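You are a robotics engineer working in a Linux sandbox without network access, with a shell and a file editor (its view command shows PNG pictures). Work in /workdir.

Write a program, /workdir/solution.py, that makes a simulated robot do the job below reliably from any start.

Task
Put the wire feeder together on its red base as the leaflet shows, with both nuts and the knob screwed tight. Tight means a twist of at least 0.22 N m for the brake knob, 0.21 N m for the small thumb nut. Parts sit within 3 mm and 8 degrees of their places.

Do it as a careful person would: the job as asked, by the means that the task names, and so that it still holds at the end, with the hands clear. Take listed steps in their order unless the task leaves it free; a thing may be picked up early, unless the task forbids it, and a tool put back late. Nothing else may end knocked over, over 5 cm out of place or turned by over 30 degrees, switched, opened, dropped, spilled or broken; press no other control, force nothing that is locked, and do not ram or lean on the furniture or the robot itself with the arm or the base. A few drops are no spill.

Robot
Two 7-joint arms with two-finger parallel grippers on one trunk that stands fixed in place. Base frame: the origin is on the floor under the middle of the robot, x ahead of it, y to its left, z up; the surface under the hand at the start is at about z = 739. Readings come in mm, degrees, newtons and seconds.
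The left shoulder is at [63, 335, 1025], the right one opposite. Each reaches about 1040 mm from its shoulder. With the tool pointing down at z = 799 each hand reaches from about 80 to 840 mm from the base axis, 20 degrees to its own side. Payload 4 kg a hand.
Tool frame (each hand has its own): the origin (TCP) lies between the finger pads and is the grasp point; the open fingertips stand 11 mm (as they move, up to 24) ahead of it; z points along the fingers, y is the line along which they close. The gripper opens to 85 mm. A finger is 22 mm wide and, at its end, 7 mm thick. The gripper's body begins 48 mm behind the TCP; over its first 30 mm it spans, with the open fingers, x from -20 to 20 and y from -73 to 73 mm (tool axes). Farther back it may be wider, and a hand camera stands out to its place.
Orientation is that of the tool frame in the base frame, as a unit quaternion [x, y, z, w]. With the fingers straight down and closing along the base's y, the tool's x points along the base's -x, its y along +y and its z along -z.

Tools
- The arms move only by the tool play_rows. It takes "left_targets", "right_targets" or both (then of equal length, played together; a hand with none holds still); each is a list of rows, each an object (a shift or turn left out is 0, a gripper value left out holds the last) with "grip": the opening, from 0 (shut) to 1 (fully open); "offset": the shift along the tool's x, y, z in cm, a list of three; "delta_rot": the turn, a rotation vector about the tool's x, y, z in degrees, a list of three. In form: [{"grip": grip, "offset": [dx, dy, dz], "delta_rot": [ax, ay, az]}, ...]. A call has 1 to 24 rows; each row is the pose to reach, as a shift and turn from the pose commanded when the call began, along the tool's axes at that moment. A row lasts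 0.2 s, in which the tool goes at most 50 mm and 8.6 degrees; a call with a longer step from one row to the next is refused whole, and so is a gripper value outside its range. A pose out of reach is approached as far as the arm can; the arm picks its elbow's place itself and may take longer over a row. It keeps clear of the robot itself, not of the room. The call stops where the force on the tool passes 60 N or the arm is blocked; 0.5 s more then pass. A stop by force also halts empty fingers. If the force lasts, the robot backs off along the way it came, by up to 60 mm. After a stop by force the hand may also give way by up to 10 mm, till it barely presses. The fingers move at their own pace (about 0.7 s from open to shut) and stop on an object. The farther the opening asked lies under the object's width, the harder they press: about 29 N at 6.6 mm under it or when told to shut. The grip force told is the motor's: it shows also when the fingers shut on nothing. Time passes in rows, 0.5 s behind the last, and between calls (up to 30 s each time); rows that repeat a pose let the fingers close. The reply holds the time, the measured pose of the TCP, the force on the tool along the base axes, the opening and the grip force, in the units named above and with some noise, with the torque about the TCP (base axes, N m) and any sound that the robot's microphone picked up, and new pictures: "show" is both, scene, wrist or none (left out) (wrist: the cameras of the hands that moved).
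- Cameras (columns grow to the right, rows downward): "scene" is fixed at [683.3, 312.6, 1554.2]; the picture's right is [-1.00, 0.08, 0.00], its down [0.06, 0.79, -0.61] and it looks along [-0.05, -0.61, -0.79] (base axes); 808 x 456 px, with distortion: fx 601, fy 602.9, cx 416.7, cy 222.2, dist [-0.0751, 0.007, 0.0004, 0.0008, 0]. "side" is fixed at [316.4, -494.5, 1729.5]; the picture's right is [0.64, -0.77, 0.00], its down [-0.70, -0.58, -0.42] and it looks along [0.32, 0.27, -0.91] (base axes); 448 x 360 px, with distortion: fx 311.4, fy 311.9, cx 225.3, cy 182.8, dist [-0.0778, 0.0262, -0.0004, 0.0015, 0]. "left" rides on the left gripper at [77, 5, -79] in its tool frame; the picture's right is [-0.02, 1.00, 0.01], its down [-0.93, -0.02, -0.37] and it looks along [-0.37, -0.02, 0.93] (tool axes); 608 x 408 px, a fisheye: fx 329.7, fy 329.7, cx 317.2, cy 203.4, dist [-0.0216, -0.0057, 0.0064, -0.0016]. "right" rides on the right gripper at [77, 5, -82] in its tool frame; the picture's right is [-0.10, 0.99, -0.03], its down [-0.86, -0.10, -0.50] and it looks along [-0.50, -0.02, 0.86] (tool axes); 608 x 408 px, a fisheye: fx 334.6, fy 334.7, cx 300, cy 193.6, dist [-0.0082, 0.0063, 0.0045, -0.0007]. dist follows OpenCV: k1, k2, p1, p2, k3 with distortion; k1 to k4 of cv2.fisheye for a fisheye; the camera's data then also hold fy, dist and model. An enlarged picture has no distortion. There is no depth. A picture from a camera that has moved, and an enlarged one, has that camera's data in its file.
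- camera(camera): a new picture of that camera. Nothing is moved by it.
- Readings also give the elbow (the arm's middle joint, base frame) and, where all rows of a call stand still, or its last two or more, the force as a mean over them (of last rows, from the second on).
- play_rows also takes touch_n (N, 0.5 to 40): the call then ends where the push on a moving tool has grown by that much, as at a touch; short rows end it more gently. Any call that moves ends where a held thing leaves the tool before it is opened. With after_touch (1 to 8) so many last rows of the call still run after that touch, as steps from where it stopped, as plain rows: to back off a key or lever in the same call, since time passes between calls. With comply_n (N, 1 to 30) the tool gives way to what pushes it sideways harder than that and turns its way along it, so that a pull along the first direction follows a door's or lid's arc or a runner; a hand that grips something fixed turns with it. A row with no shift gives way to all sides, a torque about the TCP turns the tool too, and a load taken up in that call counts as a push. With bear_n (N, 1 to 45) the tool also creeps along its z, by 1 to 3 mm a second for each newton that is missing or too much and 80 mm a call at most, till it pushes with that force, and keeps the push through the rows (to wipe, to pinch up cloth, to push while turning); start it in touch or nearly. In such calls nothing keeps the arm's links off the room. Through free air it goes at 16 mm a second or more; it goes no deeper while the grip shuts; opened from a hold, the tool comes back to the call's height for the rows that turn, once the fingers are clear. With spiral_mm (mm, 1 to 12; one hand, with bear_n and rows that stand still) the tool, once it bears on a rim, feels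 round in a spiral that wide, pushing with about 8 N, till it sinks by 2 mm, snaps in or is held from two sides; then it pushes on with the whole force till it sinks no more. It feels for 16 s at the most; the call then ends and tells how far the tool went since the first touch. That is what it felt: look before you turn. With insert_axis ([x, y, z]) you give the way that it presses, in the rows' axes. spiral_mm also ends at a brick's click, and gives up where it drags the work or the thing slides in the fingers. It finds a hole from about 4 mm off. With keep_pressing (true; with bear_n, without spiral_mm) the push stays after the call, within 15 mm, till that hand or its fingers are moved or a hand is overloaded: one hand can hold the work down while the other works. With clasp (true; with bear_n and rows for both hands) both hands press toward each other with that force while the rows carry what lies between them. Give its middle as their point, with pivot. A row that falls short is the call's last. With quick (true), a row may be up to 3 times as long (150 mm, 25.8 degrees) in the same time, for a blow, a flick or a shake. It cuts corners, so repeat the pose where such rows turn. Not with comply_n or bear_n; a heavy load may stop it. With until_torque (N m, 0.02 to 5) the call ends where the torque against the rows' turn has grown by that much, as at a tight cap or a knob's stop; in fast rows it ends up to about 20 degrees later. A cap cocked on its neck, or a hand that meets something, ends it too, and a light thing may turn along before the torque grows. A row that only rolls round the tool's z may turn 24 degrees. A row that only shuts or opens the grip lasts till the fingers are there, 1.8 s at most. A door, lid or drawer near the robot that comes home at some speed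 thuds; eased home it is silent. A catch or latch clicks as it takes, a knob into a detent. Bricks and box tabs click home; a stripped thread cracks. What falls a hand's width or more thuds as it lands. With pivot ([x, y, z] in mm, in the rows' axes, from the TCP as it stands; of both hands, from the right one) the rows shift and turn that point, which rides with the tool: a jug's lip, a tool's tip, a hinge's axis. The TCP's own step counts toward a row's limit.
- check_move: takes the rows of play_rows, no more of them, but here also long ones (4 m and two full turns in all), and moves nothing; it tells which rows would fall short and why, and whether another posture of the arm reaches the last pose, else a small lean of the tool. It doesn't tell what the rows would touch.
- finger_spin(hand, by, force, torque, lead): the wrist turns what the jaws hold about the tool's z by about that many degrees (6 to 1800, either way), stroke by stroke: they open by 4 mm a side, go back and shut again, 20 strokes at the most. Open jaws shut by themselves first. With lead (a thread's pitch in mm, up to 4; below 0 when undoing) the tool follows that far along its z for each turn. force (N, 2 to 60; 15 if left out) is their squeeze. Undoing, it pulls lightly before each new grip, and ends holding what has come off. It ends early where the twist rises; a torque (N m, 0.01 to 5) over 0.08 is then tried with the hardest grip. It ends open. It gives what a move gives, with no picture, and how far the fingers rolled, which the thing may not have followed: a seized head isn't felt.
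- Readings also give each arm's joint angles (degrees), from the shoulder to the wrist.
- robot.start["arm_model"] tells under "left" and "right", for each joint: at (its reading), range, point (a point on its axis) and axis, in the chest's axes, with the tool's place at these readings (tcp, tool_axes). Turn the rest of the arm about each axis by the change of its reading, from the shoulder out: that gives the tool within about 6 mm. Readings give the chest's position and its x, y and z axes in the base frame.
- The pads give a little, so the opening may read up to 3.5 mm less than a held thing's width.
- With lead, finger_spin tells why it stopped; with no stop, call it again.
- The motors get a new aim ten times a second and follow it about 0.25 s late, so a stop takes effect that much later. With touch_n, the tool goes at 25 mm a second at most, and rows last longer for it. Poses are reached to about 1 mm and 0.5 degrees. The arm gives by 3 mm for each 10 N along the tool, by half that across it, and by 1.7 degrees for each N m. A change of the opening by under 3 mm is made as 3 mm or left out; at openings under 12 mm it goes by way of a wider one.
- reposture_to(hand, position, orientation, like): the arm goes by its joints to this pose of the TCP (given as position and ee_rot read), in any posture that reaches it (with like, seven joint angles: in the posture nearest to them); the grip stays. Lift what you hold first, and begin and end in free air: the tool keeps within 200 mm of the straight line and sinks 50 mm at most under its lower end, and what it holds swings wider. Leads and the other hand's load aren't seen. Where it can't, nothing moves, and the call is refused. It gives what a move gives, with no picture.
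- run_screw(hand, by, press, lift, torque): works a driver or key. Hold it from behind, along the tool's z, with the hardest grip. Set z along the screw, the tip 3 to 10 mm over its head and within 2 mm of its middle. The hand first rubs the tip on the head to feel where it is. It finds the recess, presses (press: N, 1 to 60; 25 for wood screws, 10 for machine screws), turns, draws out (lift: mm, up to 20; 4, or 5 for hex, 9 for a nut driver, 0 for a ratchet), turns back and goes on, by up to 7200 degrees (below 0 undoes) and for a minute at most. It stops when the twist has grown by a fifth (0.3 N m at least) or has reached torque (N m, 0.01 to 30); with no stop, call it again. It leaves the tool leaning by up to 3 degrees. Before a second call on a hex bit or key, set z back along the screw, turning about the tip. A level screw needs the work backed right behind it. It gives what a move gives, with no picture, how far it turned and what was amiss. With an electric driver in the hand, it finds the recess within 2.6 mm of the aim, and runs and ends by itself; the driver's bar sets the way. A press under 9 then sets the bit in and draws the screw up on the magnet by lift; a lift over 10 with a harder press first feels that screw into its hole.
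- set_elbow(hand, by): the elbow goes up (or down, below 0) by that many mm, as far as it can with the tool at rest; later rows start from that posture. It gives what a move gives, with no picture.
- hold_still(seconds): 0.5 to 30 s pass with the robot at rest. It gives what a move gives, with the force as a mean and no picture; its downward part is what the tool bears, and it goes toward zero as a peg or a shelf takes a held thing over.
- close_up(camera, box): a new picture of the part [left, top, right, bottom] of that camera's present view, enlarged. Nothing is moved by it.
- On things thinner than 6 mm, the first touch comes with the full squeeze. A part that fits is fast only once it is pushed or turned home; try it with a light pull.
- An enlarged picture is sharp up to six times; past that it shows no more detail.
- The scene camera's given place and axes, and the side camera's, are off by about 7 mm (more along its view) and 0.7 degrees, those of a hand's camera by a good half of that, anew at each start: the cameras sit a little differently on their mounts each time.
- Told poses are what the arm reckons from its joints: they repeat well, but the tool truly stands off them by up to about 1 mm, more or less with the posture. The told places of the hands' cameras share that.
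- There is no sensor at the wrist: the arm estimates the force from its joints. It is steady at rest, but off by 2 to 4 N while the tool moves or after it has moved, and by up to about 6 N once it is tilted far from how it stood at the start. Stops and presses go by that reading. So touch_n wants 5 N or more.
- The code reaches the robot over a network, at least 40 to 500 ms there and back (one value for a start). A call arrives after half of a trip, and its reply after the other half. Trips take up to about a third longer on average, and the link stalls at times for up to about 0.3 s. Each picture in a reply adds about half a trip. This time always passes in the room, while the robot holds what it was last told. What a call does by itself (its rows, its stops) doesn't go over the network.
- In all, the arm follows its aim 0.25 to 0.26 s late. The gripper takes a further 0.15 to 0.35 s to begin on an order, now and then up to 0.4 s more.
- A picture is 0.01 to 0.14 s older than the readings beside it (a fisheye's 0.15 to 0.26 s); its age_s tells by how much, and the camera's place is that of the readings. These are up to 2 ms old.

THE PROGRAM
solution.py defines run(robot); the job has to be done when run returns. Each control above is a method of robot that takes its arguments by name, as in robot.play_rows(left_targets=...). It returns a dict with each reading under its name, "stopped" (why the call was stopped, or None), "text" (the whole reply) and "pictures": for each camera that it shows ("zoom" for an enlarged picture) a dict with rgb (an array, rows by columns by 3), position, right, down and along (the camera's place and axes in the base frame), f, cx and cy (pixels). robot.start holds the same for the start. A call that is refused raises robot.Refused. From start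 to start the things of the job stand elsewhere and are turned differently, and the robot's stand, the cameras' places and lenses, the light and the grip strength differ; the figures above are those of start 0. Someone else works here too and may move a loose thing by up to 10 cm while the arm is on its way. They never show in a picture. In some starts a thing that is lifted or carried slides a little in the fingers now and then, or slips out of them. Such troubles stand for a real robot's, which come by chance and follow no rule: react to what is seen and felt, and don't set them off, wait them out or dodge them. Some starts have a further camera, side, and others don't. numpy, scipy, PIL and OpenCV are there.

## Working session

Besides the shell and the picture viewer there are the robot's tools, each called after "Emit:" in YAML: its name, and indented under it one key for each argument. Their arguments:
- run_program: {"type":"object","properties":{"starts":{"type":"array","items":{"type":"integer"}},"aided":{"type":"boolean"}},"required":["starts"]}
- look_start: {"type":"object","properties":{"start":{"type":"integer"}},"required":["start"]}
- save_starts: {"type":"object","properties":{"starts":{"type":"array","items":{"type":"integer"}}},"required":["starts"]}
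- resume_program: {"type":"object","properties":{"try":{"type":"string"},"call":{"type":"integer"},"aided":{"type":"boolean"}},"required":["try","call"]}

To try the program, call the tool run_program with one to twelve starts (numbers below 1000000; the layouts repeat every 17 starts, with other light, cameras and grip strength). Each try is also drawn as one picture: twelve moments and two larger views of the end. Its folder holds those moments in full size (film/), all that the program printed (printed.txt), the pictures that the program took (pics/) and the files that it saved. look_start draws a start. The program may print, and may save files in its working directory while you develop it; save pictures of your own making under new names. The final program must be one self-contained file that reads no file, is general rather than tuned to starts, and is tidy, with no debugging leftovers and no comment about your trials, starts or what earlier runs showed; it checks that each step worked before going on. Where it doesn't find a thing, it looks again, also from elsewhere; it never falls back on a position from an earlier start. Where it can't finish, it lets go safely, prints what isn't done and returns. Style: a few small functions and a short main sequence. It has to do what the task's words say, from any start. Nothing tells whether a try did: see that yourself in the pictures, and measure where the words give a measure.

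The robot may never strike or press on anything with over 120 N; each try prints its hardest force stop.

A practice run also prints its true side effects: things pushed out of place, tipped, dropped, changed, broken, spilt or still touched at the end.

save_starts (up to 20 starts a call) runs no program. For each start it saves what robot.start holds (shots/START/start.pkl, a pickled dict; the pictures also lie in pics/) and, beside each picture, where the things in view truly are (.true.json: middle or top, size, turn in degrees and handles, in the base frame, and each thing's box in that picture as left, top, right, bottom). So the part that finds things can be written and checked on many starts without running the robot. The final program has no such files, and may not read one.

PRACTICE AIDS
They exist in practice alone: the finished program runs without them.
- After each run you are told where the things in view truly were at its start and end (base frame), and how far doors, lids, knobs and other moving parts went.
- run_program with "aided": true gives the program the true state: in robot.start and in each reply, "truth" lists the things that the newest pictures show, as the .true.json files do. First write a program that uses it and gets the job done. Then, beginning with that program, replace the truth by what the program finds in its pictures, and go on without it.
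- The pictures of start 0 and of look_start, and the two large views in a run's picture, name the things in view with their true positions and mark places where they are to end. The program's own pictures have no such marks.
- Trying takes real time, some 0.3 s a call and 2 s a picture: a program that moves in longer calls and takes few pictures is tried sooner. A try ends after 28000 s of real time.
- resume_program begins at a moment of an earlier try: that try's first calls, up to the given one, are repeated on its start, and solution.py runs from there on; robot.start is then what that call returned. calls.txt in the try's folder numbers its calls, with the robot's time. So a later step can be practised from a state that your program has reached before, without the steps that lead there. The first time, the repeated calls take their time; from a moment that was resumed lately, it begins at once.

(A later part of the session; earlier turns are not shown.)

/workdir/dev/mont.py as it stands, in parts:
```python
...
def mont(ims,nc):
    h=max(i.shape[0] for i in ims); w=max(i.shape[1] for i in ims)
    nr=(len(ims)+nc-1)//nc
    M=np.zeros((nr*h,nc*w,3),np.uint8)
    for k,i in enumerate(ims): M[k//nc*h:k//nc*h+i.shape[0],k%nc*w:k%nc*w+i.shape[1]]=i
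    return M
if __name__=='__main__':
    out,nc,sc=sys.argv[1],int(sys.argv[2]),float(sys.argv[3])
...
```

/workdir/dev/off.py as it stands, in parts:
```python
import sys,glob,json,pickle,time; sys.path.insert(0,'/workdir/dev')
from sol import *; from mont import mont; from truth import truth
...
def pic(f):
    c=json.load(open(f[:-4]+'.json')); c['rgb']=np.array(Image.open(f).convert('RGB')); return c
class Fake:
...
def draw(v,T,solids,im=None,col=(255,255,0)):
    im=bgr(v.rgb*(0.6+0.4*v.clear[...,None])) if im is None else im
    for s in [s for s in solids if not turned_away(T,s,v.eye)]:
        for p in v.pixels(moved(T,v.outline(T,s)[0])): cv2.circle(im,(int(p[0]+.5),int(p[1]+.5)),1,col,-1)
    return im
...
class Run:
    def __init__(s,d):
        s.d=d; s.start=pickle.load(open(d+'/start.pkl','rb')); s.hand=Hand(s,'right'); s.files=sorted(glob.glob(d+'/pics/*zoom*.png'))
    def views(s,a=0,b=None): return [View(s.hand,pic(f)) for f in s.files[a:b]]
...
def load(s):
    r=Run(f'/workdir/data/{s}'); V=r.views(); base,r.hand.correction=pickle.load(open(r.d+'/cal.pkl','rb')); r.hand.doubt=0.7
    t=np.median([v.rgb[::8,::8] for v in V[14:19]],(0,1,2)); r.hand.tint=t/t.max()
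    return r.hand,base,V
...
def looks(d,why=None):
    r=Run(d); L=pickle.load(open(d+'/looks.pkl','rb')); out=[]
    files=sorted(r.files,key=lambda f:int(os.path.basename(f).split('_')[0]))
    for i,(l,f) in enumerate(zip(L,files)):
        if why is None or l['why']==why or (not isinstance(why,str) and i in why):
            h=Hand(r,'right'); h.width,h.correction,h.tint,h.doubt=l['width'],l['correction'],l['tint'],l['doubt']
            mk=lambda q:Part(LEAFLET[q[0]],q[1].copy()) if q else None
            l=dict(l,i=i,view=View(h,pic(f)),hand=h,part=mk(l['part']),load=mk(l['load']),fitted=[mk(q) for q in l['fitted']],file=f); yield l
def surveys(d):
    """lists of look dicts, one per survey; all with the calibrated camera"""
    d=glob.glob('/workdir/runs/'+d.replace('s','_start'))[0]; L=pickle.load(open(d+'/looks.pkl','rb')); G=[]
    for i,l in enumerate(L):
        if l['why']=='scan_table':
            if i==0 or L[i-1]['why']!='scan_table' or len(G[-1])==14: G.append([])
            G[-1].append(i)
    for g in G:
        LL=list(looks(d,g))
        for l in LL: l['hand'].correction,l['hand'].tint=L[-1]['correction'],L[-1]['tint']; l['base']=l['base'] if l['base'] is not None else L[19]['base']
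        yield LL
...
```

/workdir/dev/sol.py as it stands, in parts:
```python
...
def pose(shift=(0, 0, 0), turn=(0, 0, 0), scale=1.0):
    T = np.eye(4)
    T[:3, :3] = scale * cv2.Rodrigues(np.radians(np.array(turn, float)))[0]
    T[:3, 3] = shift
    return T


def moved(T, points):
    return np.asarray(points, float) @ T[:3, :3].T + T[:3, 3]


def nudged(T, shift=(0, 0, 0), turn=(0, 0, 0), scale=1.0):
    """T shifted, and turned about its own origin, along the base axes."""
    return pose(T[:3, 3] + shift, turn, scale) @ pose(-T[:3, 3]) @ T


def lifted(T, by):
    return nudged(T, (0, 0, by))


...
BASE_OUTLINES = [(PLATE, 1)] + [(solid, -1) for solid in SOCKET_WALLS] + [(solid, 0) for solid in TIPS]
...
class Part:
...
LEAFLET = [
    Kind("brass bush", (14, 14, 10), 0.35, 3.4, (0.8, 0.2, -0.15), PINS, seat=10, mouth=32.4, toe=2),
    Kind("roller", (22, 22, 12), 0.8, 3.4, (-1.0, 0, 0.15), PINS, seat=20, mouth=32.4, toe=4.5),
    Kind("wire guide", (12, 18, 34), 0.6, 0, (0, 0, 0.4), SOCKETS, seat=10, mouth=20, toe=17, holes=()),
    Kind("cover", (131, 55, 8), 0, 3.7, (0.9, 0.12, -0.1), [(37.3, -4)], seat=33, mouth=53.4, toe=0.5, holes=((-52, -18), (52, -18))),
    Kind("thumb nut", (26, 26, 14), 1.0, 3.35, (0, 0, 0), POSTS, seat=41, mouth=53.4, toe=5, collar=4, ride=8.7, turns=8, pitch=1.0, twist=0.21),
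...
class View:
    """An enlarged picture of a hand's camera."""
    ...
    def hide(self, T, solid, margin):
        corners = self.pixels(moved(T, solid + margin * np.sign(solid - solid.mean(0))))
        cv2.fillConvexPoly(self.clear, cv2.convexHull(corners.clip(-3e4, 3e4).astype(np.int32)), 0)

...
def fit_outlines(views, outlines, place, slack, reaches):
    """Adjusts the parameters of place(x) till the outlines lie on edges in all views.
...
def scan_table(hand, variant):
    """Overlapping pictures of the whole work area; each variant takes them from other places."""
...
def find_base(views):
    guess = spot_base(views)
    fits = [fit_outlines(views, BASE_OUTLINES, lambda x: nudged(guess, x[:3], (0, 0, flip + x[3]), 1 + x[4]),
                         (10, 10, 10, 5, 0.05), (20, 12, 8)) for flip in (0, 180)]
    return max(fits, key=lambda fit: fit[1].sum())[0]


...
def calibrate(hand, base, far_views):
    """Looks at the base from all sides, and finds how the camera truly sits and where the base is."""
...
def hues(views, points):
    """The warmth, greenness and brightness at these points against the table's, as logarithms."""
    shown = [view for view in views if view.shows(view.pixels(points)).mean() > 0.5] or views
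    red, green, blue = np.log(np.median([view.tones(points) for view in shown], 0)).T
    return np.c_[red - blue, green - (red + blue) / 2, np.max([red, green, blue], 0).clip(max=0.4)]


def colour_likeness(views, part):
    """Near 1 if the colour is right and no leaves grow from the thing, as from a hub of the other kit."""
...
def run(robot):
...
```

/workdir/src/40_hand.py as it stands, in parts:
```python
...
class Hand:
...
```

```bash
cd /workdir && cat > /tmp/v.py <<'E'
import sys; sys.path.insert(0,'/workdir/dev')
from off import *
def Z(run,n):
    d=glob.glob('/workdir/runs/'+run.replace('s','_start'))[0]
    return sorted(glob.glob(d+'/pics/*zoom*.png'),key=lambda f:int(os.path.basename(f).split('_')[0]))[n]
if __name__=='__main__':
    ims=[]
    for r,n in [('059s143',94),('059s143',109),('059s145',130),('059s145',131),('059s141',102),('059s141',127)]:
        f=Z(r,n); print(f); ims.append(cv2.imread(f)); print(ims[-1].shape)
    mont(ims,3)
E
python3 /tmp/v.py; cat dev/mont.py; cat src/20_kit.py
```

```text
/workdir/runs/059_start143/pics/475_zoom.png
(608, 608, 3)
/workdir/runs/059_start143/pics/542_zoom.png
(608, 608, 3)
/workdir/runs/059_start145/pics/982_zoom.png
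(608, 608, 3)
/workdir/runs/059_start145/pics/984_zoom.png
(608, 608, 3)
/workdir/runs/059_start141/pics/497_zoom.png
(608, 608, 3)
/workdir/runs/059_start141/pics/595_zoom.png
(608, 608, 3)
import sys, numpy as np, cv2
def mont(ims,nc):
    h=max(i.shape[0] for i in ims); w=max(i.shape[1] for i in ims)
    nr=(len(ims)+nc-1)//nc
    M=np.zeros((nr*h,nc*w,3),np.uint8)
    for k,i in enumerate(ims): M[k//nc*h:k//nc*h+i.shape[0],k%nc*w:k%nc*w+i.shape[1]]=i
    return M
if __name__=='__main__':
    out,nc,sc=sys.argv[1],int(sys.argv[2]),float(sys.argv[3])
    ims=[]
    for f in sys.argv[4:]:
        i=cv2.imread(f); i=cv2.resize(i,None,fx=sc,fy=sc,interpolation=cv2.INTER_AREA if sc<1 else cv2.INTER_CUBIC)
        cv2.putText(i,f.split('/')[-1][:-4],(2,12),0,0.4,(0,255,255),1); ims.append(i)
    cv2.imwrite(out,mont(ims,nc))
# ---------------------------------------------------------------- the kit

TABLE_GUESS = 739.0
PLATE_TOP = 10.0
GREEN_BAND = 12.0
PLATE = block((-137.2, 137.2), (-44.65, 44.65), (2.8, 9.8))
PINS = [(-2.7 + 20 * i, -11.5 if i % 2 else 11.5) for i in range(5)]
POSTS = [(-14.7, -22.0), (89.3, -22.0)]
SOCKETS = [(-46.7, 0.0), (121.3, 0.0)]
SPINDLE = [(-94.65, 0.0)]
SOCKET_WALLS = [block((x - 9.3, x + 9.3), (-12.3, 12.3), (9.8, 19.8)) for x, _ in SOCKETS]
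TIPS = [lathe((radius, z), at=at) for places, radius, z in
        ((POSTS, 6.05, 33.35), (PINS, 2.1, 32.35), (POSTS, 2, 53.4), (SPINDLE, 3, 72.6)) for at in places]
BASE_OUTLINES = [(PLATE, 1)] + [(solid, -1) for solid in SOCKET_WALLS] + [(solid, 0) for solid in TIPS]
BASE_POINTS = np.concatenate(
    [filled(solid, 4) for solid in [PLATE] + SOCKET_WALLS]
    + [lathe(*((radius, z) for z in range(top, 10, -3)), at=at)[::6]
       for places, radius, top in ((PINS, 3, 32), (POSTS, 6, 33), (POSTS, 3, 53), (SPINDLE, 5, 72)) for at in places])


@dataclass(eq=False)
class Kind:
    """One step of the leaflet. A part's frame lies at its middle, with z up as it is to sit."""
    name: str
    size: tuple
    bevel: float
    bore: float          # the radius of its holes
    colour: tuple        # warmth, greenness and brightness against the table
    places: list         # where it goes on the base
    seat: float          # the height of its underside there
    mouth: float         # the height at which its pin or socket begins
    toe: float           # how far over its underside the fingertips take it
    holes: tuple = ((0, 0),)
    collar: float = 0.0  # the height of a narrow collar under it
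    ride: float = 2.5    # how far over its seat it may stop when lowered
    turns: int = 0       # how often it is then turned round
    pitch: float = 0.0
    twist: float = 0.0   # what makes it tight, in N m

    def __post_init__(self):
        self.half = x, y, z = np.array(self.size) / 2
        self.round = x == y
        under = self.collar - z
        collar = [lathe((0.465 * x, 0.5 - z)), lathe((x - self.bevel, under))] if self.collar else []
        if self.round:
            body = [lathe((x - self.bevel, under), (x, under + self.bevel), (x, z - self.bevel), (x - self.bevel, z))]
            self.points = lathe(*((x, level) for level in np.linspace(-z, z, 6)), (0.6 * x, z))
            self.normals = np.r_[lathe((1, 0)), [(0, 0, 1), (0, 0, -1)]]
        else:
            corners = block((-x, x), (-y, y), (-z, z))
            body = [corners - self.bevel * np.sign(corners) * cut for cut in 1 - np.eye(3)]
            self.points, self.normals = filled(corners, 3), np.r_[np.eye(3), -np.eye(3)]
        rims = [lathe((self.bore, level), at=at) for at in self.holes for level in (z - 0.9, 0.9 - z)]
        self.outlines = [(solid, 0) for solid in [np.concatenate(body)] + rims + collar]
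        sides = [] if x > 3 * z else [(0, 90, 0)] if self.round else [(0, 90, 0), (90, 0, 0)]
        self.faces = [pose(turn=turn) for turn in [(0, 0, 0)] + sides + [(180, 0, 0)] * bool(collar)]


@dataclass(eq=False)
class Part:
    kind: Kind
    T: np.ndarray

    @property
    def way_up(self):
        """1 when upright, 0 on its side, -1 upside down."""
        return round(self.T[2, 2])

    @property
    def upright(self):
        return unit(self.T[:3, 2])[2] > 0.9999

    @property
    def points(self):
        return moved(self.T, self.kind.points)

    @property
    def normals(self):
        return unit(self.kind.normals @ self.T[:3, :3].T)

    @property
    def bottom(self):
        return self.points[:, 2].min()

    @property
    def top(self):
        return self.points[:, 2].max()

    @property
    def period(self):
        """The turn about the upright after which it looks the same; 0 if it does so after any."""
        if self.way_up:
            return 0 if self.kind.round else 360 if self.kind.holes else 180
        return 360 if self.kind.collar else 180

    def encloses(self, points, margin):
        return (abs(moved(inv(self.T), points)) < self.kind.half + margin).all(-1)


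LEAFLET = [
    Kind("brass bush", (14, 14, 10), 0.35, 3.4, (0.8, 0.2, -0.15), PINS, seat=10, mouth=32.4, toe=2),
    Kind("roller", (22, 22, 12), 0.8, 3.4, (-1.0, 0, 0.15), PINS, seat=20, mouth=32.4, toe=4.5),
    Kind("wire guide", (12, 18, 34), 0.6, 0, (0, 0, 0.4), SOCKETS, seat=10, mouth=20, toe=17, holes=()),
    Kind("cover", (131, 55, 8), 0, 3.7, (0.9, 0.12, -0.1), [(37.3, -4)], seat=33, mouth=53.4, toe=0.5, holes=((-52, -18), (52, -18))),
    Kind("thumb nut", (26, 26, 14), 1.0, 3.35, (0, 0, 0), POSTS, seat=41, mouth=53.4, toe=5, collar=4, ride=8.7, turns=8, pitch=1.0, twist=0.21),
    Kind("cork ring", (44, 44, 9), 0.7, 5.5, (0.7, 0.12, 0.05), SPINDLE, seat=10, mouth=72.6, toe=2),
    Kind("spool", (52, 52, 30), 0, 5.5, (0, 0, 0.4), SPINDLE, seat=19, mouth=72.6, toe=2),
    Kind("pressure ring", (36, 36, 9), 0.7, 5.5, (0, 0, 0.1), SPINDLE, seat=49, mouth=72.6, toe=2, ride=6, turns=1),
    Kind("brake knob", (34, 34, 14), 1.0, 4.35, (0, 0, -0.85), SPINDLE, seat=58, mouth=72.6, toe=5, collar=4, ride=11, turns=9, pitch=1.25, twist=0.22),
]
```

```bash
cd /workdir && sed -i 's/    mont(ims,3)/    cv2.imwrite("view\/a.png",mont(ims,3))/' /tmp/v.py && python3 /tmp/v.py >/dev/null; cp /tmp/v.py dev/zz.py
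```

```text
(no output)
```

View /workdir/view/a.png

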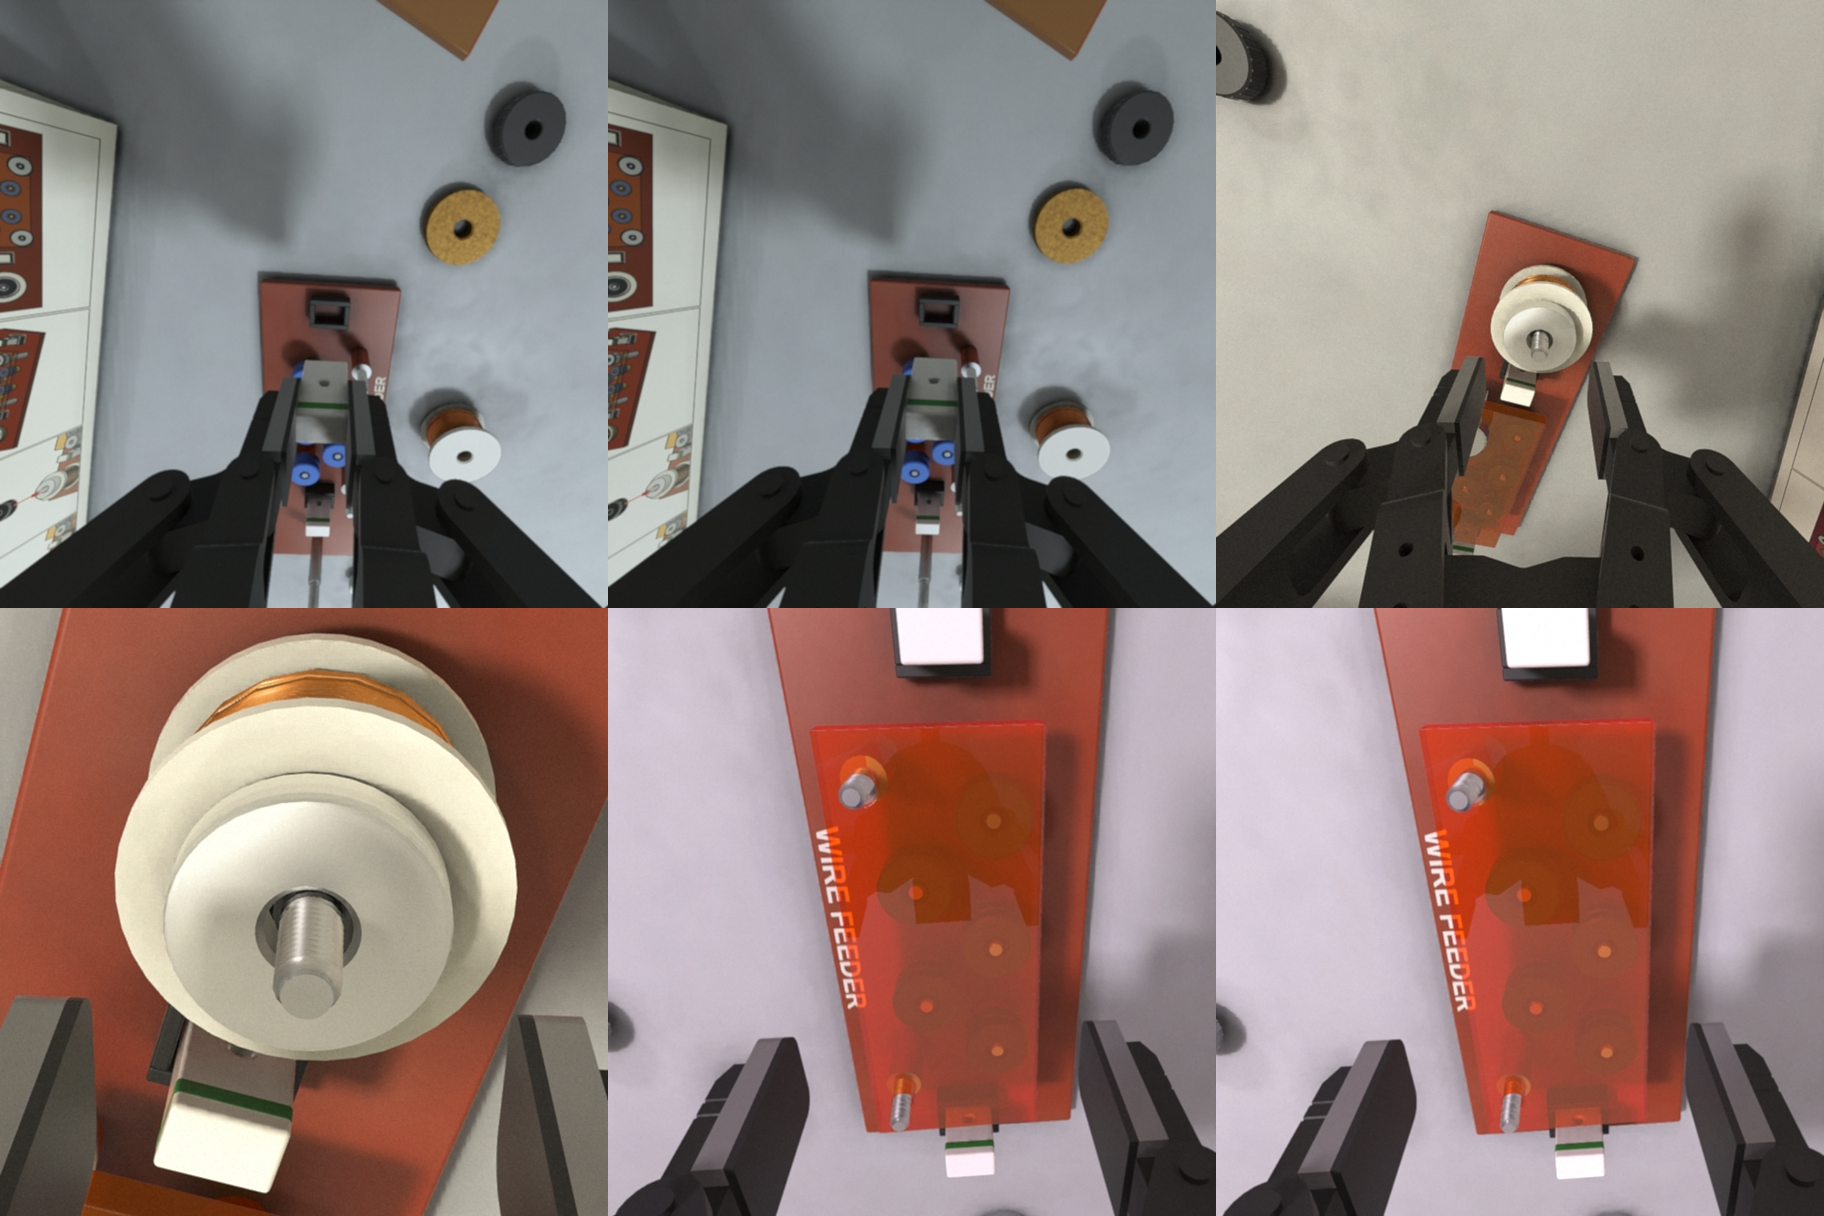

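Emit:
save_starts:
  starts: [119,120,121,122,123,141,142,143,144,145,146,150]

```text
shots/119: start.pkl, pics/000_scene.true.json, pics/000_right.true.json, pics/000_left.true.json, pics/000_side.true.json
shots/120: start.pkl, pics/000_scene.true.json, pics/000_right.true.json, pics/000_left.true.json, pics/000_side.true.json
shots/121: start.pkl, pics/000_scene.true.json, pics/000_right.true.json, pics/000_left.true.json, pics/000_side.true.json
shots/122: start.pkl, pics/000_scene.true.json, pics/000_right.true.json, pics/000_left.true.json, pics/000_side.true.json
shots/123: start.pkl, pics/000_scene.true.json, pics/000_right.true.json, pics/000_left.true.json, pics/000_side.true.json
shots/141: start.pkl, pics/000_scene.true.json, pics/000_right.true.json, pics/000_left.true.json, pics/000_side.true.json
shots/142: start.pkl, pics/000_scene.true.json, pics/000_right.true.json, pics/000_left.true.json, pics/000_side.true.json
shots/143: start.pkl, pics/000_scene.true.json, pics/000_right.true.json, pics/000_left.true.json, pics/000_side.true.json
shots/144: start.pkl, pics/000_scene.true.json, pics/000_right.true.json, pics/000_left.true.json, pics/000_side.true.json
shots/145: start.pkl, pics/000_scene.true.json, pics/000_right.true.json, pics/000_left.true.json, pics/000_side.true.json
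shots/146: start.pkl, pics/000_scene.true.json, pics/000_right.true.json, pics/000_left.true.json, pics/000_side.true.json
shots/150: start.pkl, pics/000_scene.true.json, pics/000_right.true.json, pics/000_left.true.json, pics/000_side.true.json
```

```bash
cd /workdir && cat src/40_hand.py; cat dev/dbg.py; ls runs/059_start143 runs/057_start133
```

```text
# ---------------------------------------------------------------- the arms

UPPER_ARM, FOREARM, WRIST_TO_TCP = 420.8, 314.4, 309.5
FULLY_OPEN = 85.0
ELBOW_ROOM, TRUNK_ROOM = 150.0, 250.0


def fingertip(width):
    """How far ahead of the TCP the fingertips are at this opening."""
    return math.sqrt(57.5 ** 2 - (min(width, FULLY_OPEN) / 2 - 5.5) ** 2) - 33.1


def finger_blocks(width):
    w, tip = width / 2, fingertip(width)
    link = block((-14, 14), (w, w + 31), (-68 - w / 2, tip - 38))
    link[2::4, 1] = 66
    one = [block((-11, 11), (w, w + 7), (tip - 38, tip)), block((-8, 8), (w + 7, w + 13), (tip - 38, tip - 6)),
           link, block((-14, 14), (40, 66), (-90, -68 - w / 2)), block((-20, 20), (0, 40), (-90, -48))]
    return one + [solid * (1, -1, 1) for solid in one]


@functools.cache
def hand_points(width):
    """Points all over the fingers, the gripper's body, its cameras and the wrist."""
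    boxes = [block((-54, -32), (-20, 20), (-119, -81)), block((38, 100), (-19, 19), (-120, -78)), block((38, 76), (-47, 47), (-168, -133))]
    body = lathe(*((38 if z > -200 else 43 if z > -250 else 52, z) for z in range(-340, -89, 10)))[::2]
    return np.concatenate([body] + [filled(solid, np.interp(solid[:, 2].mean(), (-70, 0), (10, 3.5))) for solid in finger_blocks(width) + boxes])


class Hand:
    def __init__(self, robot, side):
        self.robot, self.side, self.sign = robot, side, 1 if side == "left" else -1
        self.shoulder = np.array([60.0, 330.0 * self.sign, robot.start["chest position"][2]])
        self.senses, self.wall = np.array([-self.sign, 1] + [self.sign, 1] * 2 + [self.sign]), np.array([0, 0, math.inf])
        self.note(robot.start)
        self.aim, self.tried = self.T, []
        place = (330, 520, 1100) if side == "left" else (380, -230, 1100)
        self.rest = tool_pose(place, self.outward(place))
        self.lens = robot.start["pictures"][side]
        self.mount = inv(self.T) @ camera_pose(self.lens)
        self.correction, self.doubt, self.tint = np.eye(4), 7.0, np.ones(3)

    def note(self, reply):
        self.T = pose(reply[self.side + "_position"])
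        self.T[:3, :3] = Rotation.from_quat(reply[self.side + "_ee_rot"]).as_matrix()
        self.width, self.joints = reply[self.side + "_width"], np.array(reply[self.side + "_joint angles"])
        self.stopped, self.laden = reply["stopped"], reply[self.side + "_gripper_force"] > 5 and self.width > 4

    def posture(self, T):
        """The joint angles for a tool pose, with the elbow up or leaning in from the wall; None if it is out of reach."""
        arm = moved(T, (0, 0, -WRIST_TO_TCP)) - self.shoulder
        span = norm(arm)
        if not 360 < span < 726:
            return None
        spread = math.acos((UPPER_ARM ** 2 + span ** 2 - FOREARM ** 2) / (2 * UPPER_ARM * span))
        elbow = math.degrees(math.acos((span ** 2 - UPPER_ARM ** 2 - FOREARM ** 2) / (2 * UPPER_ARM * FOREARM)))
        upper = pose(self.shoulder, (0, 0, bearing(arm))) @ pose(turn=(0, math.degrees(math.acos(arm[2] / span) - spread), 0))
        lack = ELBOW_ROOM - self.wall @ (*moved(upper, (0, 0, UPPER_ARM))[:2], 1)
        if lack > 0:
            lean = math.asin(min(lack / (UPPER_ARM * math.sin(spread)), 0.9))
            upper = nudged(upper, turn=self.sign * math.degrees(lean) * arm / span)
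        wrist = roll_bend_roll(inv(upper @ pose(turn=(0, elbow, 0))) @ T @ pose(turn=(0, 0, 180)))
        joints = np.array([*roll_bend_roll(upper), elbow, *wrist])
        return joints * self.senses if (abs(joints) <= (90, 120, 90, 140, 90, 110, 150)).all() else None

    def can_glide(self, poses):
        """Whether the arm goes straight through these poses without swinging its wrist, and so its elbow, round."""
        postures = [self.posture(T) for T in poses]
        return all(joints is not None for joints in postures) and np.ptp(postures, axis=0)[4] < 25

    def tool_at(self, joints):
        a, b, c, d, e, f, g = joints * self.senses
        T = pose(self.shoulder)
        for roll, bend, length in ((a, b, UPPER_ARM), (c, d, FOREARM), (e, f, WRIST_TO_TCP)):
            T = T @ pose(turn=(0, 0, roll)) @ pose(turn=(0, bend, 0)) @ pose((0, 0, length))
        return T @ pose(turn=(0, 0, g + 180))

    def outward(self, point):
        return bearing(np.asarray(point)[:2] - self.shoulder[:2])

    def drawn_back(self, T, z, reach, straighten):
        """The pose raised to at least z, brought within `reach` of the shoulder and rid of a share of its tilt."""
        arm, tilt = T[:2, 3] - self.shoulder[:2], np.degrees(np.cross(T[:3, 2], (0, 0, 1)))
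        return nudged(T, (*(unit(arm) * min(0, reach - norm(arm))), max(0, z - T[2, 3])), -straighten * tilt)

    def sweep(self, start, end):
        """The tool's poses between two postures."""
        count = math.ceil((abs(end - start) * (1, 1, 1, 1, 0.5, 0.5, 0.15)).max() / 1.5)
        return map(self.tool_at, np.linspace(start, end, count + 1)[1:])

    def route(self, joints, goal, is_free, splits=3):
        """Poses through which the arm can swing from this posture to the goal; None if it finds none."""
        start, end = self.tool_at(joints), self.posture(goal)
        if end is None or not is_free(goal):
            return None
        if all(T[2, 3] > min(start[2, 3], goal[2, 3]) - 25 and is_free(T) for T in self.sweep(joints, end)):
            return [goal]
        straight, swung = start @ pose(*np.divide(way_between(start, goal), 2)), self.tool_at((joints + end) / 2)
        for middle in (straight, lifted(swung, straight[2, 3] - swung[2, 3])) if splits else ():
            first = self.route(joints, middle, is_free, splits - 1)
            if second := first and self.route(self.posture(middle), goal, is_free, splits - 1):
                return first + second
        return None

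    def adopt_posture(self, joints):
        T = self.tool_at(joints)
        self.note(self.robot.reposture_to(hand=self.side, position=T[:3, 3].tolist(), like=joints.tolist(),
                                          orientation=Rotation.from_matrix(T[:3, :3]).as_quat().tolist()))
        self.aim = self.T if self.stopped else T
        if self.stopped:
            raise Setback(f"the arm was stopped: {self.stopped}")

    def swing_to(self, T):
        """A long move, made by the joints so that the elbow stays up and off the walls.

        A load is tilted in short steps, since over long ones the arm may choose another posture.
        """
        start, end = self.joints, self.posture(T)
        if end is None:
            raise Setback("the pose is out of reach")
        if not self.laden or all(at[2, 2] < -0.995 for at in self.sweep(start, end)):
            with contextlib.suppress(self.robot.Refused):
                self.adopt_posture(end)
                return
        try:
            for joints in np.linspace(start, end, 2 + int(abs(end - start).max() / 20))[1:]:
                self.adopt_posture(joints)
        except self.robot.Refused as refusal:
            raise Setback("the arm finds no way") from refusal

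    def park(self):
        self.swing_to(self.rest)

    def play(self, rows, **options):
        self.note(self.robot.play_rows(**{self.side + "_targets": rows}, **options))
        step = pose(10 * np.array(rows[-1].get("offset", (0, 0, 0))), rows[-1].get("delta_rot", (0, 0, 0)))
        self.aim = self.T if self.stopped else self.aim @ step

    def glide_to(self, T, step=25.0, rest=0, **options):
        """A straight move by `step` mm a row, with `rest` rows of standstill at its end."""
        shift, turn = way_between(self.aim, T)
        count = max(math.ceil(max(norm(shift) / step, norm(turn) / 6)), 1)
        shares = np.minimum(np.arange(1, count + rest + 1) / count, 1)
        self.play([{"offset": (shift * s / 10).round(2).tolist(), "delta_rot": (turn * s).round(1).tolist()}
                   for s in shares[:24]], **options)
        if len(shares) > 24 and not self.stopped:
            self.glide_to(T, step, rest, **options)

    def level_to(self, z, **options):
        self.glide_to(lifted(self.aim, z - self.aim[2, 3]), **options)

    def feel_for_hole(self):
        """Feels round in a spiral, pressing lightly; True if the tool sank."""
        before = self.T[2, 3]
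        self.play([{}] * 10, bear_n=8, spiral_mm=2)
        self.aim = nudged(self.aim, (self.T - self.aim)[:3, 3])
        return self.T[2, 3] < before - 1.5

    def keep_elbow_in(self):
        """Raises the elbow again once it has sagged toward the wall, as it does when the tool is rolled to and fro."""
        if self.joints[2] < -20:
            self.note(self.robot.set_elbow(hand=self.side, by=150))
            self.aim = self.T

    def grip(self, width):
        """Opens or shuts the fingers; a part that turns between them may end the first call early."""
        for _ in range(2):
            self.play([{"grip": min(float(width) / FULLY_OPEN, 1.0)}])
            if not self.stopped:
                break

    def look(self, points, margin):
        """An enlarged picture of these points and a margin round them, taken once the arm is at rest."""
        self.note(self.robot.hold_still(seconds=0.5))
        p = moved(inv(self.T @ self.mount @ self.correction), np.atleast_2d(points))
        size, f = np.array(self.lens["rgb"].shape[1::-1]), self.lens["f"]
        uv = (self.lens["cx"], self.lens["cy"]) + f * unit(p[:, :2]) * np.arccos(unit(p)[:, 2:])
        middle = np.clip((uv.min(0) + uv.max(0)) / 2, 20, size - 20)
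        half = np.min([np.ptp(uv, axis=0) / 2 + f * math.atan2(margin, norm(p.mean(0))), middle, size - middle], 0)
        box = np.r_[middle - half, middle + half].astype(int).tolist()
        return View(self, self.robot.close_up(camera=self.side, box=box)["pictures"]["zoom"])

    def viewpoint(self, target, distance, heading, tilt):
        """The tool pose that has the target this far from the camera, in the part of its view free of fingers."""
        T = tool_pose(target, heading, tilt)
        return T @ pose(-self.mount[:3, 3] - distance * unit(np.array([-0.22, 0, 1])))




# ================= DEBUG WRAPPERS (development only)
import time as _time, traceback as _tb, pickle as _pk
np.set_printoptions(suppress=True, linewidth=220, precision=2)
_S = {"n": 0, "t": 0, "log": None, "truth": None, "sup": None}
def _log(*a):
    if _S["log"] is None: _S["log"] = open("log.txt", "w")
    print(f"c{_S['n']} z{len(_LOOKS) - 1}", *" ".join(map(str, a)).replace("[ ", "[").split(" "), file=_S["log"], flush=True) if "Traceback" in str(a) else print(f"c{_S['n']} z{len(_LOOKS) - 1}", " ".join(" ".join(map(str, a)).split()).replace("[ ", "[").replace(" ]", "]"), file=_S["log"], flush=True)
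def _rv(T): return Rotation.from_matrix(T[:3, :3] / norm(T[:3, 0])).as_rotvec(degrees=True)
class _Robot:
    def __init__(s, r): s._r = r; s.start = r.start; s.Refused = r.Refused
    def __getattr__(s, name):
        f = getattr(s._r, name)
        def g(**k):
            try: rep = f(**k)
            except s.Refused as e:
                _log("REFUSED", name, str(e)[:300], _S["rep"]["right_joint angles"], np.array(k.get("like", [])), np.array(k.get("position", []))); raise
            _S["n"] += 1; _S["t"] = rep.get("time", _S["t"]); _S["rep"] = {**_S.get("rep", {}), **rep}
            if rep.get("truth"): _S["truth"] = rep["truth"]
            if rep.get("stopped"): _log("   stop:", name, str(rep["stopped"]).split(";")[0][:160], np.array(rep["right_position"]), np.array(rep["right_wrist_force"]), "w", rep["right_width"])
            for line in rep["text"].splitlines():
                if "sound" in line.lower() or "heard" in line.lower(): _log("   SOUND", line[:160])
            b = _S.get("bench")
            if b is not None and hasattr(b, "walls") and "right_elbow" in rep:
                d = b.walls[0] @ (*rep["right_elbow"][:2], 1)
                _S["least"] = min(_S.get("least", 999), d)
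                if d < _S.get("elbow", 115) - 5: _S["elbow"] = d; _log("   ELBOW near wall", round(d), rep["right_elbow"], rep["right_joint angles"])
            return rep
        return g
def _safe(f, *a):
    try: return f and f(*a)
    except Exception as e: _log("hook error", repr(e))
def _wrap(owner, name, after=None, before=None):
    f = owner[name] if isinstance(owner, dict) else getattr(owner, name)
    def g(*a, **k):
        pre = _safe(before, *a); r = f(*a, **k)
        try:
            if after: after(r, pre, *a)
        except Exception as e: _log("hook error", name, repr(e))
        return r
    owner.__setitem__(name, g) if isinstance(owner, dict) else setattr(owner, name, g)
_G = globals()
_wrap(_G, "fit_outlines", lambda r, p, *a, **k: (_S.__setitem__("sup", r[1]), _S.setdefault("sups", []).append(r[1])))
_wrap(Bench, "__init__", lambda r, p, b, *a: _S.__setitem__("bench", b))
_wrap(Bench, "survey", lambda r, p, b, *a: _log("survey base", b.base[:3, 3], round(bearing(b.base[:, 0]), 2), round(b.scale, 4), "parts",
      " ".join(f"{q.kind.name.split()[-1]}({q.T[0,3]:.0f},{q.T[1,3]:.0f}){'' if q.way_up == 1 else '!'}{'' if q.bottom < b.table + 2 else f'^{q.bottom - b.table:.0f}'}" for q in sorted(b.loose, key=lambda q: LEAFLET.index(q.kind)))))
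def _pre_inspect(b, q): _S["sups"] = []; return q.T.copy()
_wrap(Bench, "inspect", lambda r, p, b, q: _log("  inspect", q.T[:2, 3], "moved", (q.T - p)[:2, 3], "up", q.way_up, "sup", *sorted(_S["sups"], key=lambda s: -s.mean())[:1], r), _pre_inspect)
_wrap(Bench, "check_base", lambda r, p, b, *a: _log("  base d", (b.base - p)[:2, 3], round(bearing(b.base[:, 0]) - bearing(p[:, 0]), 2), "sup", _S["sup"], r), lambda b, *a: b.base.copy())
_wrap(_G, "check_load", lambda r, p, b: _log("  load d", (b.hold.load.T - p)[:3, 3], _rv(b.hold.load.T @ inv(p)), "sup", _S["sup"], "w", round(b.hand.width - b.hold.width, 1), r), lambda b: b.hold.load.T.copy())
_wrap(_G, "take", None, lambda b, q, h: _log("  take tilt", round(math.degrees(math.asin(h.T[2, 0]))), "bank", round(math.degrees(math.asin(h.T[2, 1]))), "open", round(h.opening - h.width, 1), "q", b.hand.posture(h.T).round()))
_wrap(_G, "slide", None, lambda h, q, hold, g: _log("  SLIDE", (g.T - q.T)[:2, 3], "tilt", round(math.degrees(math.asin(hold.T[2, 0])))))
_wrap(_G, "set_down", None, lambda b, q: _log("  set_down", q.T[:3, 3], q.way_up))
_wrap(_G, "put_on", lambda r, p, b, seat: _log("  put_on: over seat", round(b.hand.T[2, 3] - b.hold.tool(b.base @ seat)[2, 3], 2)))
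_wrap(_G, "regrip", None, lambda b, *a: _log("    stroke", _S["rep"]["right_ft_torque"][2], "xy", (b.hand.T - a[0])[:2, 3], "z", round(b.hand.T[2, 3], 1), "F", _S["rep"]["right_wrist_force"], "w", b.hand.width, _S["rep"]["right_gripper_force"], "q", b.hand.joints))
_wrap(_G, "tighten", lambda r, p, *a: _log("  screwed", r, "calls", _S["n"] - p, "grip", _S["rep"]["right_gripper_force"]), lambda *a: _S["n"])
_wrap(_G, "fit_outlines", lambda r, p, *a, **k: _S.__setitem__("fitT", r[0]))
_wrap(_G, "sits", lambda r, p, b, k, seat: _log("  height", np.round(_S["fitT"][2, 3] - (b.base @ seat)[2, 3], 2), "sup", _S["sup"], r))
_wrap(_G, "fit_part", None, lambda b, k, pl: _log(k.name.upper(), pl))
def _pre_hunt(b, k, m): _S["hunt"] = LEAFLET.index(k); _save_state(b, k, None); _log("hunt", k.name, "strangers", *(f"{w:.2f}({p[0]:.0f},{p[1]:.0f})" for w, p in b.strangers[:4]))
_wrap(Bench, "hunt", None, _pre_hunt)
def _searched(r, n, b, k, spot):
    m, q = (best_first(r) or [(0, None)])[0]
    _log("  search", spot[:2].round(), len(_LOOKS) - n, "views:", *((round(m, 2), q.T[:2, 3].round(), "up", round(q.bottom - b.table, 1), "lean", round(math.degrees(math.acos(unit(q.T[:3, 2])[2])))) if q else ()))
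_wrap(Bench, "search", _searched, lambda *a: len(_LOOKS))
_Sinit = Setback.__init__
Setback.__init__ = lambda s, m: (_log("SETBACK", m, *_S.get("sups", [])[-2:]), _Sinit(s, m))[1]
def _near(p, r=12):
    t = _S["rep"].get("truth") or []; t = t["things"] if isinstance(t, dict) else t
    return [x for x in t if norm(np.array(x["centre"]) - p) < r and x["name"] != "feeder base"]
def _true_load(r, p, b):
    for x in _near(moved(b.hand.T, p[:3, 3]), 15): _log(".true load", moved(inv(b.hand.T), x["centre"]) - p[:3, 3], "tilt", x["tilt"])
_wrap(_G, "check_load", _true_load, lambda b: b.hold.load.T.copy())
_LOOKS = []
def _glide(r, p, h, T, *a, **k):
    import sys
    _log(".glide", sys._getframe(2).f_code.co_name, "off", (h.T - T)[:3, 3], "rot", _rv(h.T @ inv(T)), "F", _S["rep"]["right_wrist_force"], "q3", h.joints[2])
_wrap(Hand, "glide_to", _glide)
def _save_state(b, k, pl):
    pk = lambda L: [(LEAFLET.index(q.kind), q.T) for q in L]
    d = dict(b.__dict__, loose=pk(b.loose), fitted=pk(b.fitted), hold=None, views=None, chart=None, clutter=None if b.clutter is None else np.float16(b.clutter[::2, ::2]), hand={a: v for a, v in b.hand.__dict__.items() if a != "robot"})
    if b.base is not None: d["others"] = b.others.astype(np.float32); _pk.dump(d, open(f"state{_S['n']}.pkl", "wb"))
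_wrap(_G, "fit_part", None, _save_state)
def _note_look(v, p, h, *a):
    import sys
    f = sys._getframe(2); b = _S["bench"]; L = f.f_locals
    pk = lambda q: (LEAFLET.index(q.kind), q.T.copy()) if q is not None else None
    _LOOKS.append(dict(why=f.f_code.co_name, call=_S["n"], width=h.width, correction=h.correction, tint=h.tint, doubt=h.doubt, base=b.base, part=pk(L.get("part")), spot=L.get("spot"), hunt=_S.get("hunt"), loose=[pk(q) for q in b.loose], seat=L.get("seat"),
                       load=pk(b.hold.load) if b.hold else None, fitted=[pk(q) for q in b.fitted], truth=_S["rep"].get("truth")))
_wrap(Hand, "look", _note_look)
_run = run
def run(robot):
    t0 = _time.process_time()
    _pk.dump(robot.start, open("start.pkl", "wb"))
    try: _run(_Robot(robot))
    except Exception: _log("CRASH", _tb.format_exc()); print(_tb.format_exc()[-300:])
    b = _S.get("bench")
    if b is not None and b.base is not None: _pk.dump((b.base, b.hand.correction), open("cal.pkl", "wb"))
    _pk.dump(_LOOKS, open("looks.pkl", "wb"))
    _log("END cpu", round(_time.process_time() - t0), "fitted", len(b.fitted) if b else None)
    print("fitted", len(b.fitted), "calls", _S["n"], "time", _S["t"], "elbow", round(_S.get("least", 0)))
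_wrap(_G, "take_again", lambda r, p, *a: _log("  TAKE AGAIN", r))
_wrap(Hand, "adopt_posture", lambda r, p, h, q: abs(h.joints - q).max() > 10 and _log("   OTHER posture", h.joints, q))
runs/057_start133:
cal.pkl
calls.txt
film
film.png
log.txt
looks.pkl
pics
printed.txt
solution.py
start.pkl
state132.pkl
state154.pkl
state176.pkl
state198.pkl
state221.pkl
state242.pkl
state263.pkl
state287.pkl
state329.pkl
state366.pkl
state399.pkl
state420.pkl
state442.pkl
state61.pkl
state612.pkl
state769.pkl
state809.pkl
state83.pkl
state848.pkl
state888.pkl

runs/059_start143:
calls.txt
film
film.png
pics
printed.txt
solution.py
```

```bash
cd /workdir && cat > dev/plain.py <<'E'
import sys; sys.path.insert(0,'/workdir/dev')
from off import *
def zs(run):
    d=glob.glob('/workdir/runs/'+run.replace('s','_start'))[0]
    return sorted(glob.glob(d+'/pics/*zoom*.png'),key=lambda f:int(os.path.basename(f).split('_')[0]))
def cal(run):
    F=zs(run); r=Fake(int(run.split('s')[1])); h=Hand(r,'right'); f=f'/workdir/data/cal{run}.pkl'
    if not os.path.exists(f):
        it=iter(F); h.swing_to=lambda T:None; h.look=lambda *a:View(h,pic(next(it)))
        V=scan_table(h,0); base=calibrate(h,find_base(V),V); pickle.dump((base,h.correction,h.tint),open(f,'wb'))
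        del h.swing_to,h.look
    base,h.correction,h.tint=pickle.load(open(f,'rb')); h.doubt=0.7
    return h,base,F
E
cat > /tmp/t.py <<'E'
import sys; sys.path.insert(0,'/workdir/dev')
from plain import *
steps=[(k,p) for k in LEAFLET for p in k.places]
seat=lambda k,p:pose((*p,k.seat+k.half[2]))
ims=[]
h,base,F=cal('059s143'); h.width=17.5
v=View(h,pic(F[94]))
for k,p in steps[:11]: v.hide(base@seat(k,p),k.points,1.5)
T,s=fit_outlines([v],BASE_OUTLINES,lambda x:nudged(base,(x[0],x[1],0),(0,0,x[2])),(2,2,1),(16,8,4,3)); print(s,(T-base)[:3,3])
im=draw(v,T,[o for o,_ in BASE_OUTLINES]); ims.append(cv2.resize(im[250:590,170:510],(608,608)))
for run,z,n,w in (('059s145',131,17,43),('059s141',102,12,62),('059s141',127,12,62)):
    h,base,F=cal(run); h.width=w
    v=View(h,pic(F[z-1]))
    for k,p in steps[:n]: v.hide(base@seat(k,p),k.points,1.5)
    b0=base
    base,s=fit_outlines([v],BASE_OUTLINES,lambda x:nudged(b0,(x[0],x[1],0),(0,0,x[2])),(2,2,1),(16,8,4,3)); print(s,(b0-base)[:3,3])
    v=View(h,pic(F[z])); k,p=steps[n]; part=Part(k,base@seat(k,p))
    T,s=fit_outlines([v],k.outlines,lambda x:lifted(part.T,x[0]),(3,),(24,12,6))
    print(run,k.name,s,colour_likeness([v],part),(T-part.T)[:3,3],np.median(hues([v],moved(part.T,0.72*k.points*(1,1,0)+(0,0,k.half[2]))),0))
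    im=draw(v,T,[o for o,_ in k.outlines]); ims.append(draw(v,part.T,[o for o,_ in k.outlines],im,(0,255,0)))
cv2.imwrite('view/a.png',mont(ims[:3],3))
E
python3 /tmp/t.py
```

```text
[0.39 0.32 0.64 0.9  0.96] [-0.18  0.39  0.  ]
[0.82 0.83] [-0.59 -1.09  0.  ]
059s145 pressure ring [0.62 0.66] 0.9995968860301135 [0.   0.   4.09] [0.03 0.02 0.15]
[0.98 0.63 0.04 0.7  0.5  0.98 0.78] [-0.01  0.14  0.  ]
059s141 cover [0.61 0.74 0.82] 0.6862304100025565 [0.   0.   5.08] [ 0.89 -0.11 -0.19]
[0.97 0.75 0.03 0.58 0.62 0.98 0.78] [0.06 0.03 0.  ]
059s141 cover [0.62 0.78 0.74] 0.6771895014584564 [0.   0.   7.81] [ 0.89 -0.12 -0.19]
```

View /workdir/view/a.png

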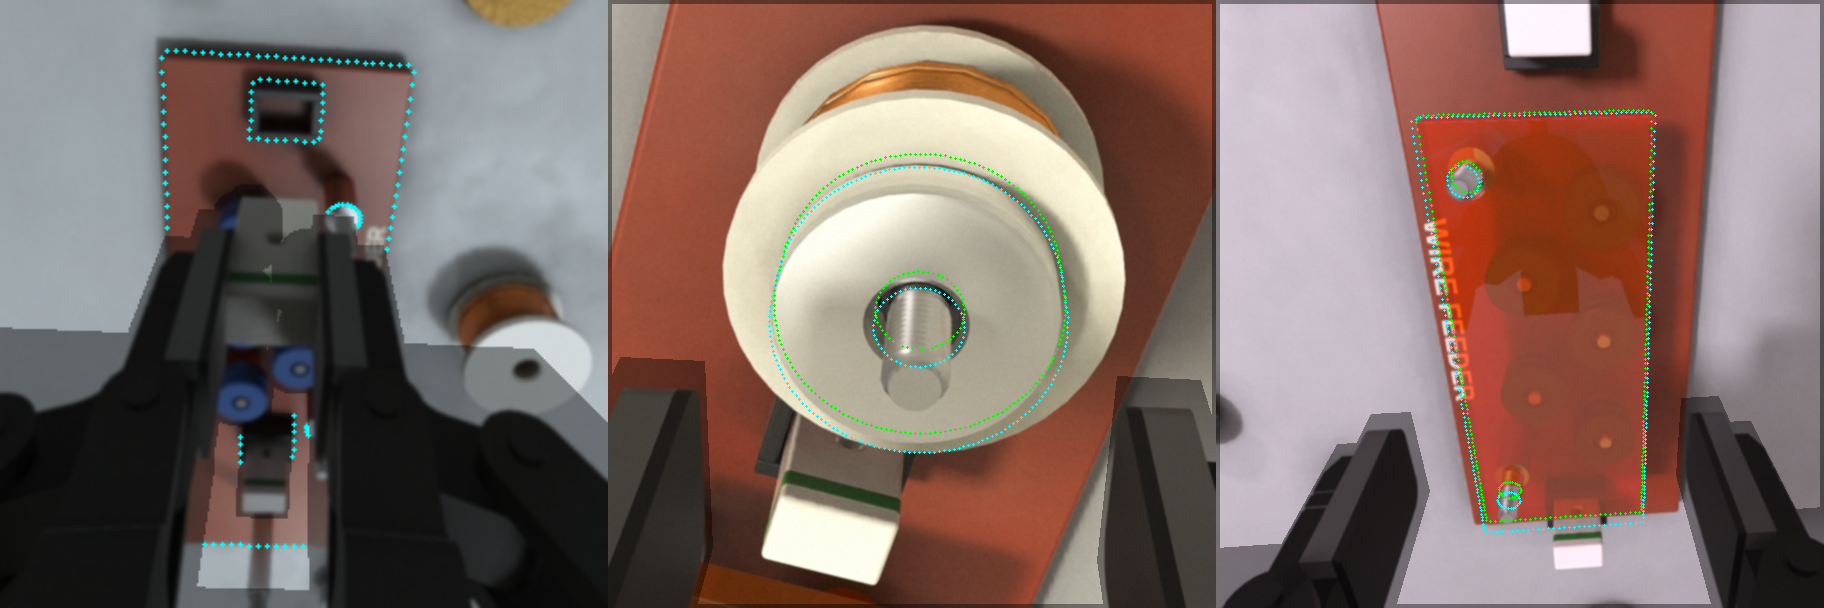

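```bash
cd /workdir && ls -d runs/*/looks.pkl | sed 's/runs\///; s/_start/s/; s/\/looks.pkl//' | tr '\n' ' '; echo; for d in runs/0[345]*; do n=$(ls $d/pics 2>/dev/null | grep -c 'zoom.png'); echo -n "${d#runs/}:$n "; done | sed 's/_start/s/g'; df -h /workdir | tail -1
```

```text
017s0 018s0 018s1 018s2 018s3 019s1 019s10 019s13 019s14 019s3 019s4 019s5 019s7 020s10 020s13 020s21 020s22 020s23 020s24 020s25 020s3 021s25 025s25 025s26 025s28 026s29 026s32 026s33 026s34 026s43 026s45 027s43 028s43 029s34 030s35 030s41 031s35 031s41 032s25 032s26 034s42 034s46 035s30 035s31 035s42 035s46 036s44 036s58 038s44 039s44 040s37 040s47 040s48 040s61 040s75 041s54 041s65 041s75 042s36 042s38 042s39 042s40 042s71 042s82 043s49 043s50 043s51 043s52 043s59 043s60 044s46 044s47 044s52 045s47 046s102 046s103 046s104 046s105 046s106 046s107 046s108 046s109 046s110 047s111 047s112 047s113 047s114 047s115 047s116 047s117 047s118 048s106 048s111 048s114 049s111 051s130 051s133 057s130 057s133 058s106 058s114 
030s35:22 030s41:22 031s35:121 031s41:135 032s25:405 032s26:400 034s42:19 034s46:19 035s30:134 035s31:379 035s42:495 035s46:339 036s44:248 036s58:152 037s44:7 038s44:8 039s44:7 040s37:232 040s47:135 040s48:256 040s61:152 040s75:144 041s54:157 041s65:268 041s75:175 042s36:191 042s38:120 042s39:150 042s40:162 042s71:141 042s82:119 043s49:116 043s50:466 043s51:118 043s52:212 043s59:130 043s60:197 044s46:191 044s47:244 044s52:151 045s47:101 046s102:133 046s103:121 046s104:119 046s105:156 046s106:121 046s107:120 046s108:126 046s109:120 046s110:130 047s111:122 047s112:136 047s113:121 047s114:235 047s115:152 047s116:119 047s117:117 047s118:135 048s106:493 048s111:410 048s114:301 049s111:9 050s124:120 050s125:141 050s126:136 050s127:130 050s128:122 050s129:154 050s130:290 050s131:140 050s132:135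 050s133:104 050s134:116 050s135:134 051s130:152 051s133:147 052s13:0 053s133:0 054s133:0 055s133:0 056s130:0 057s130:121 057s133:136 058s106:314 058s114:313 059s119:119 059s120:121 059s121:134 059s122:171 059s123:135 059s141:215 059s142:141 059s143:529 059s144:131 059s145:542 059s146:136 059s150:134 /dev/vda        252G   15G   67G  18% /
```

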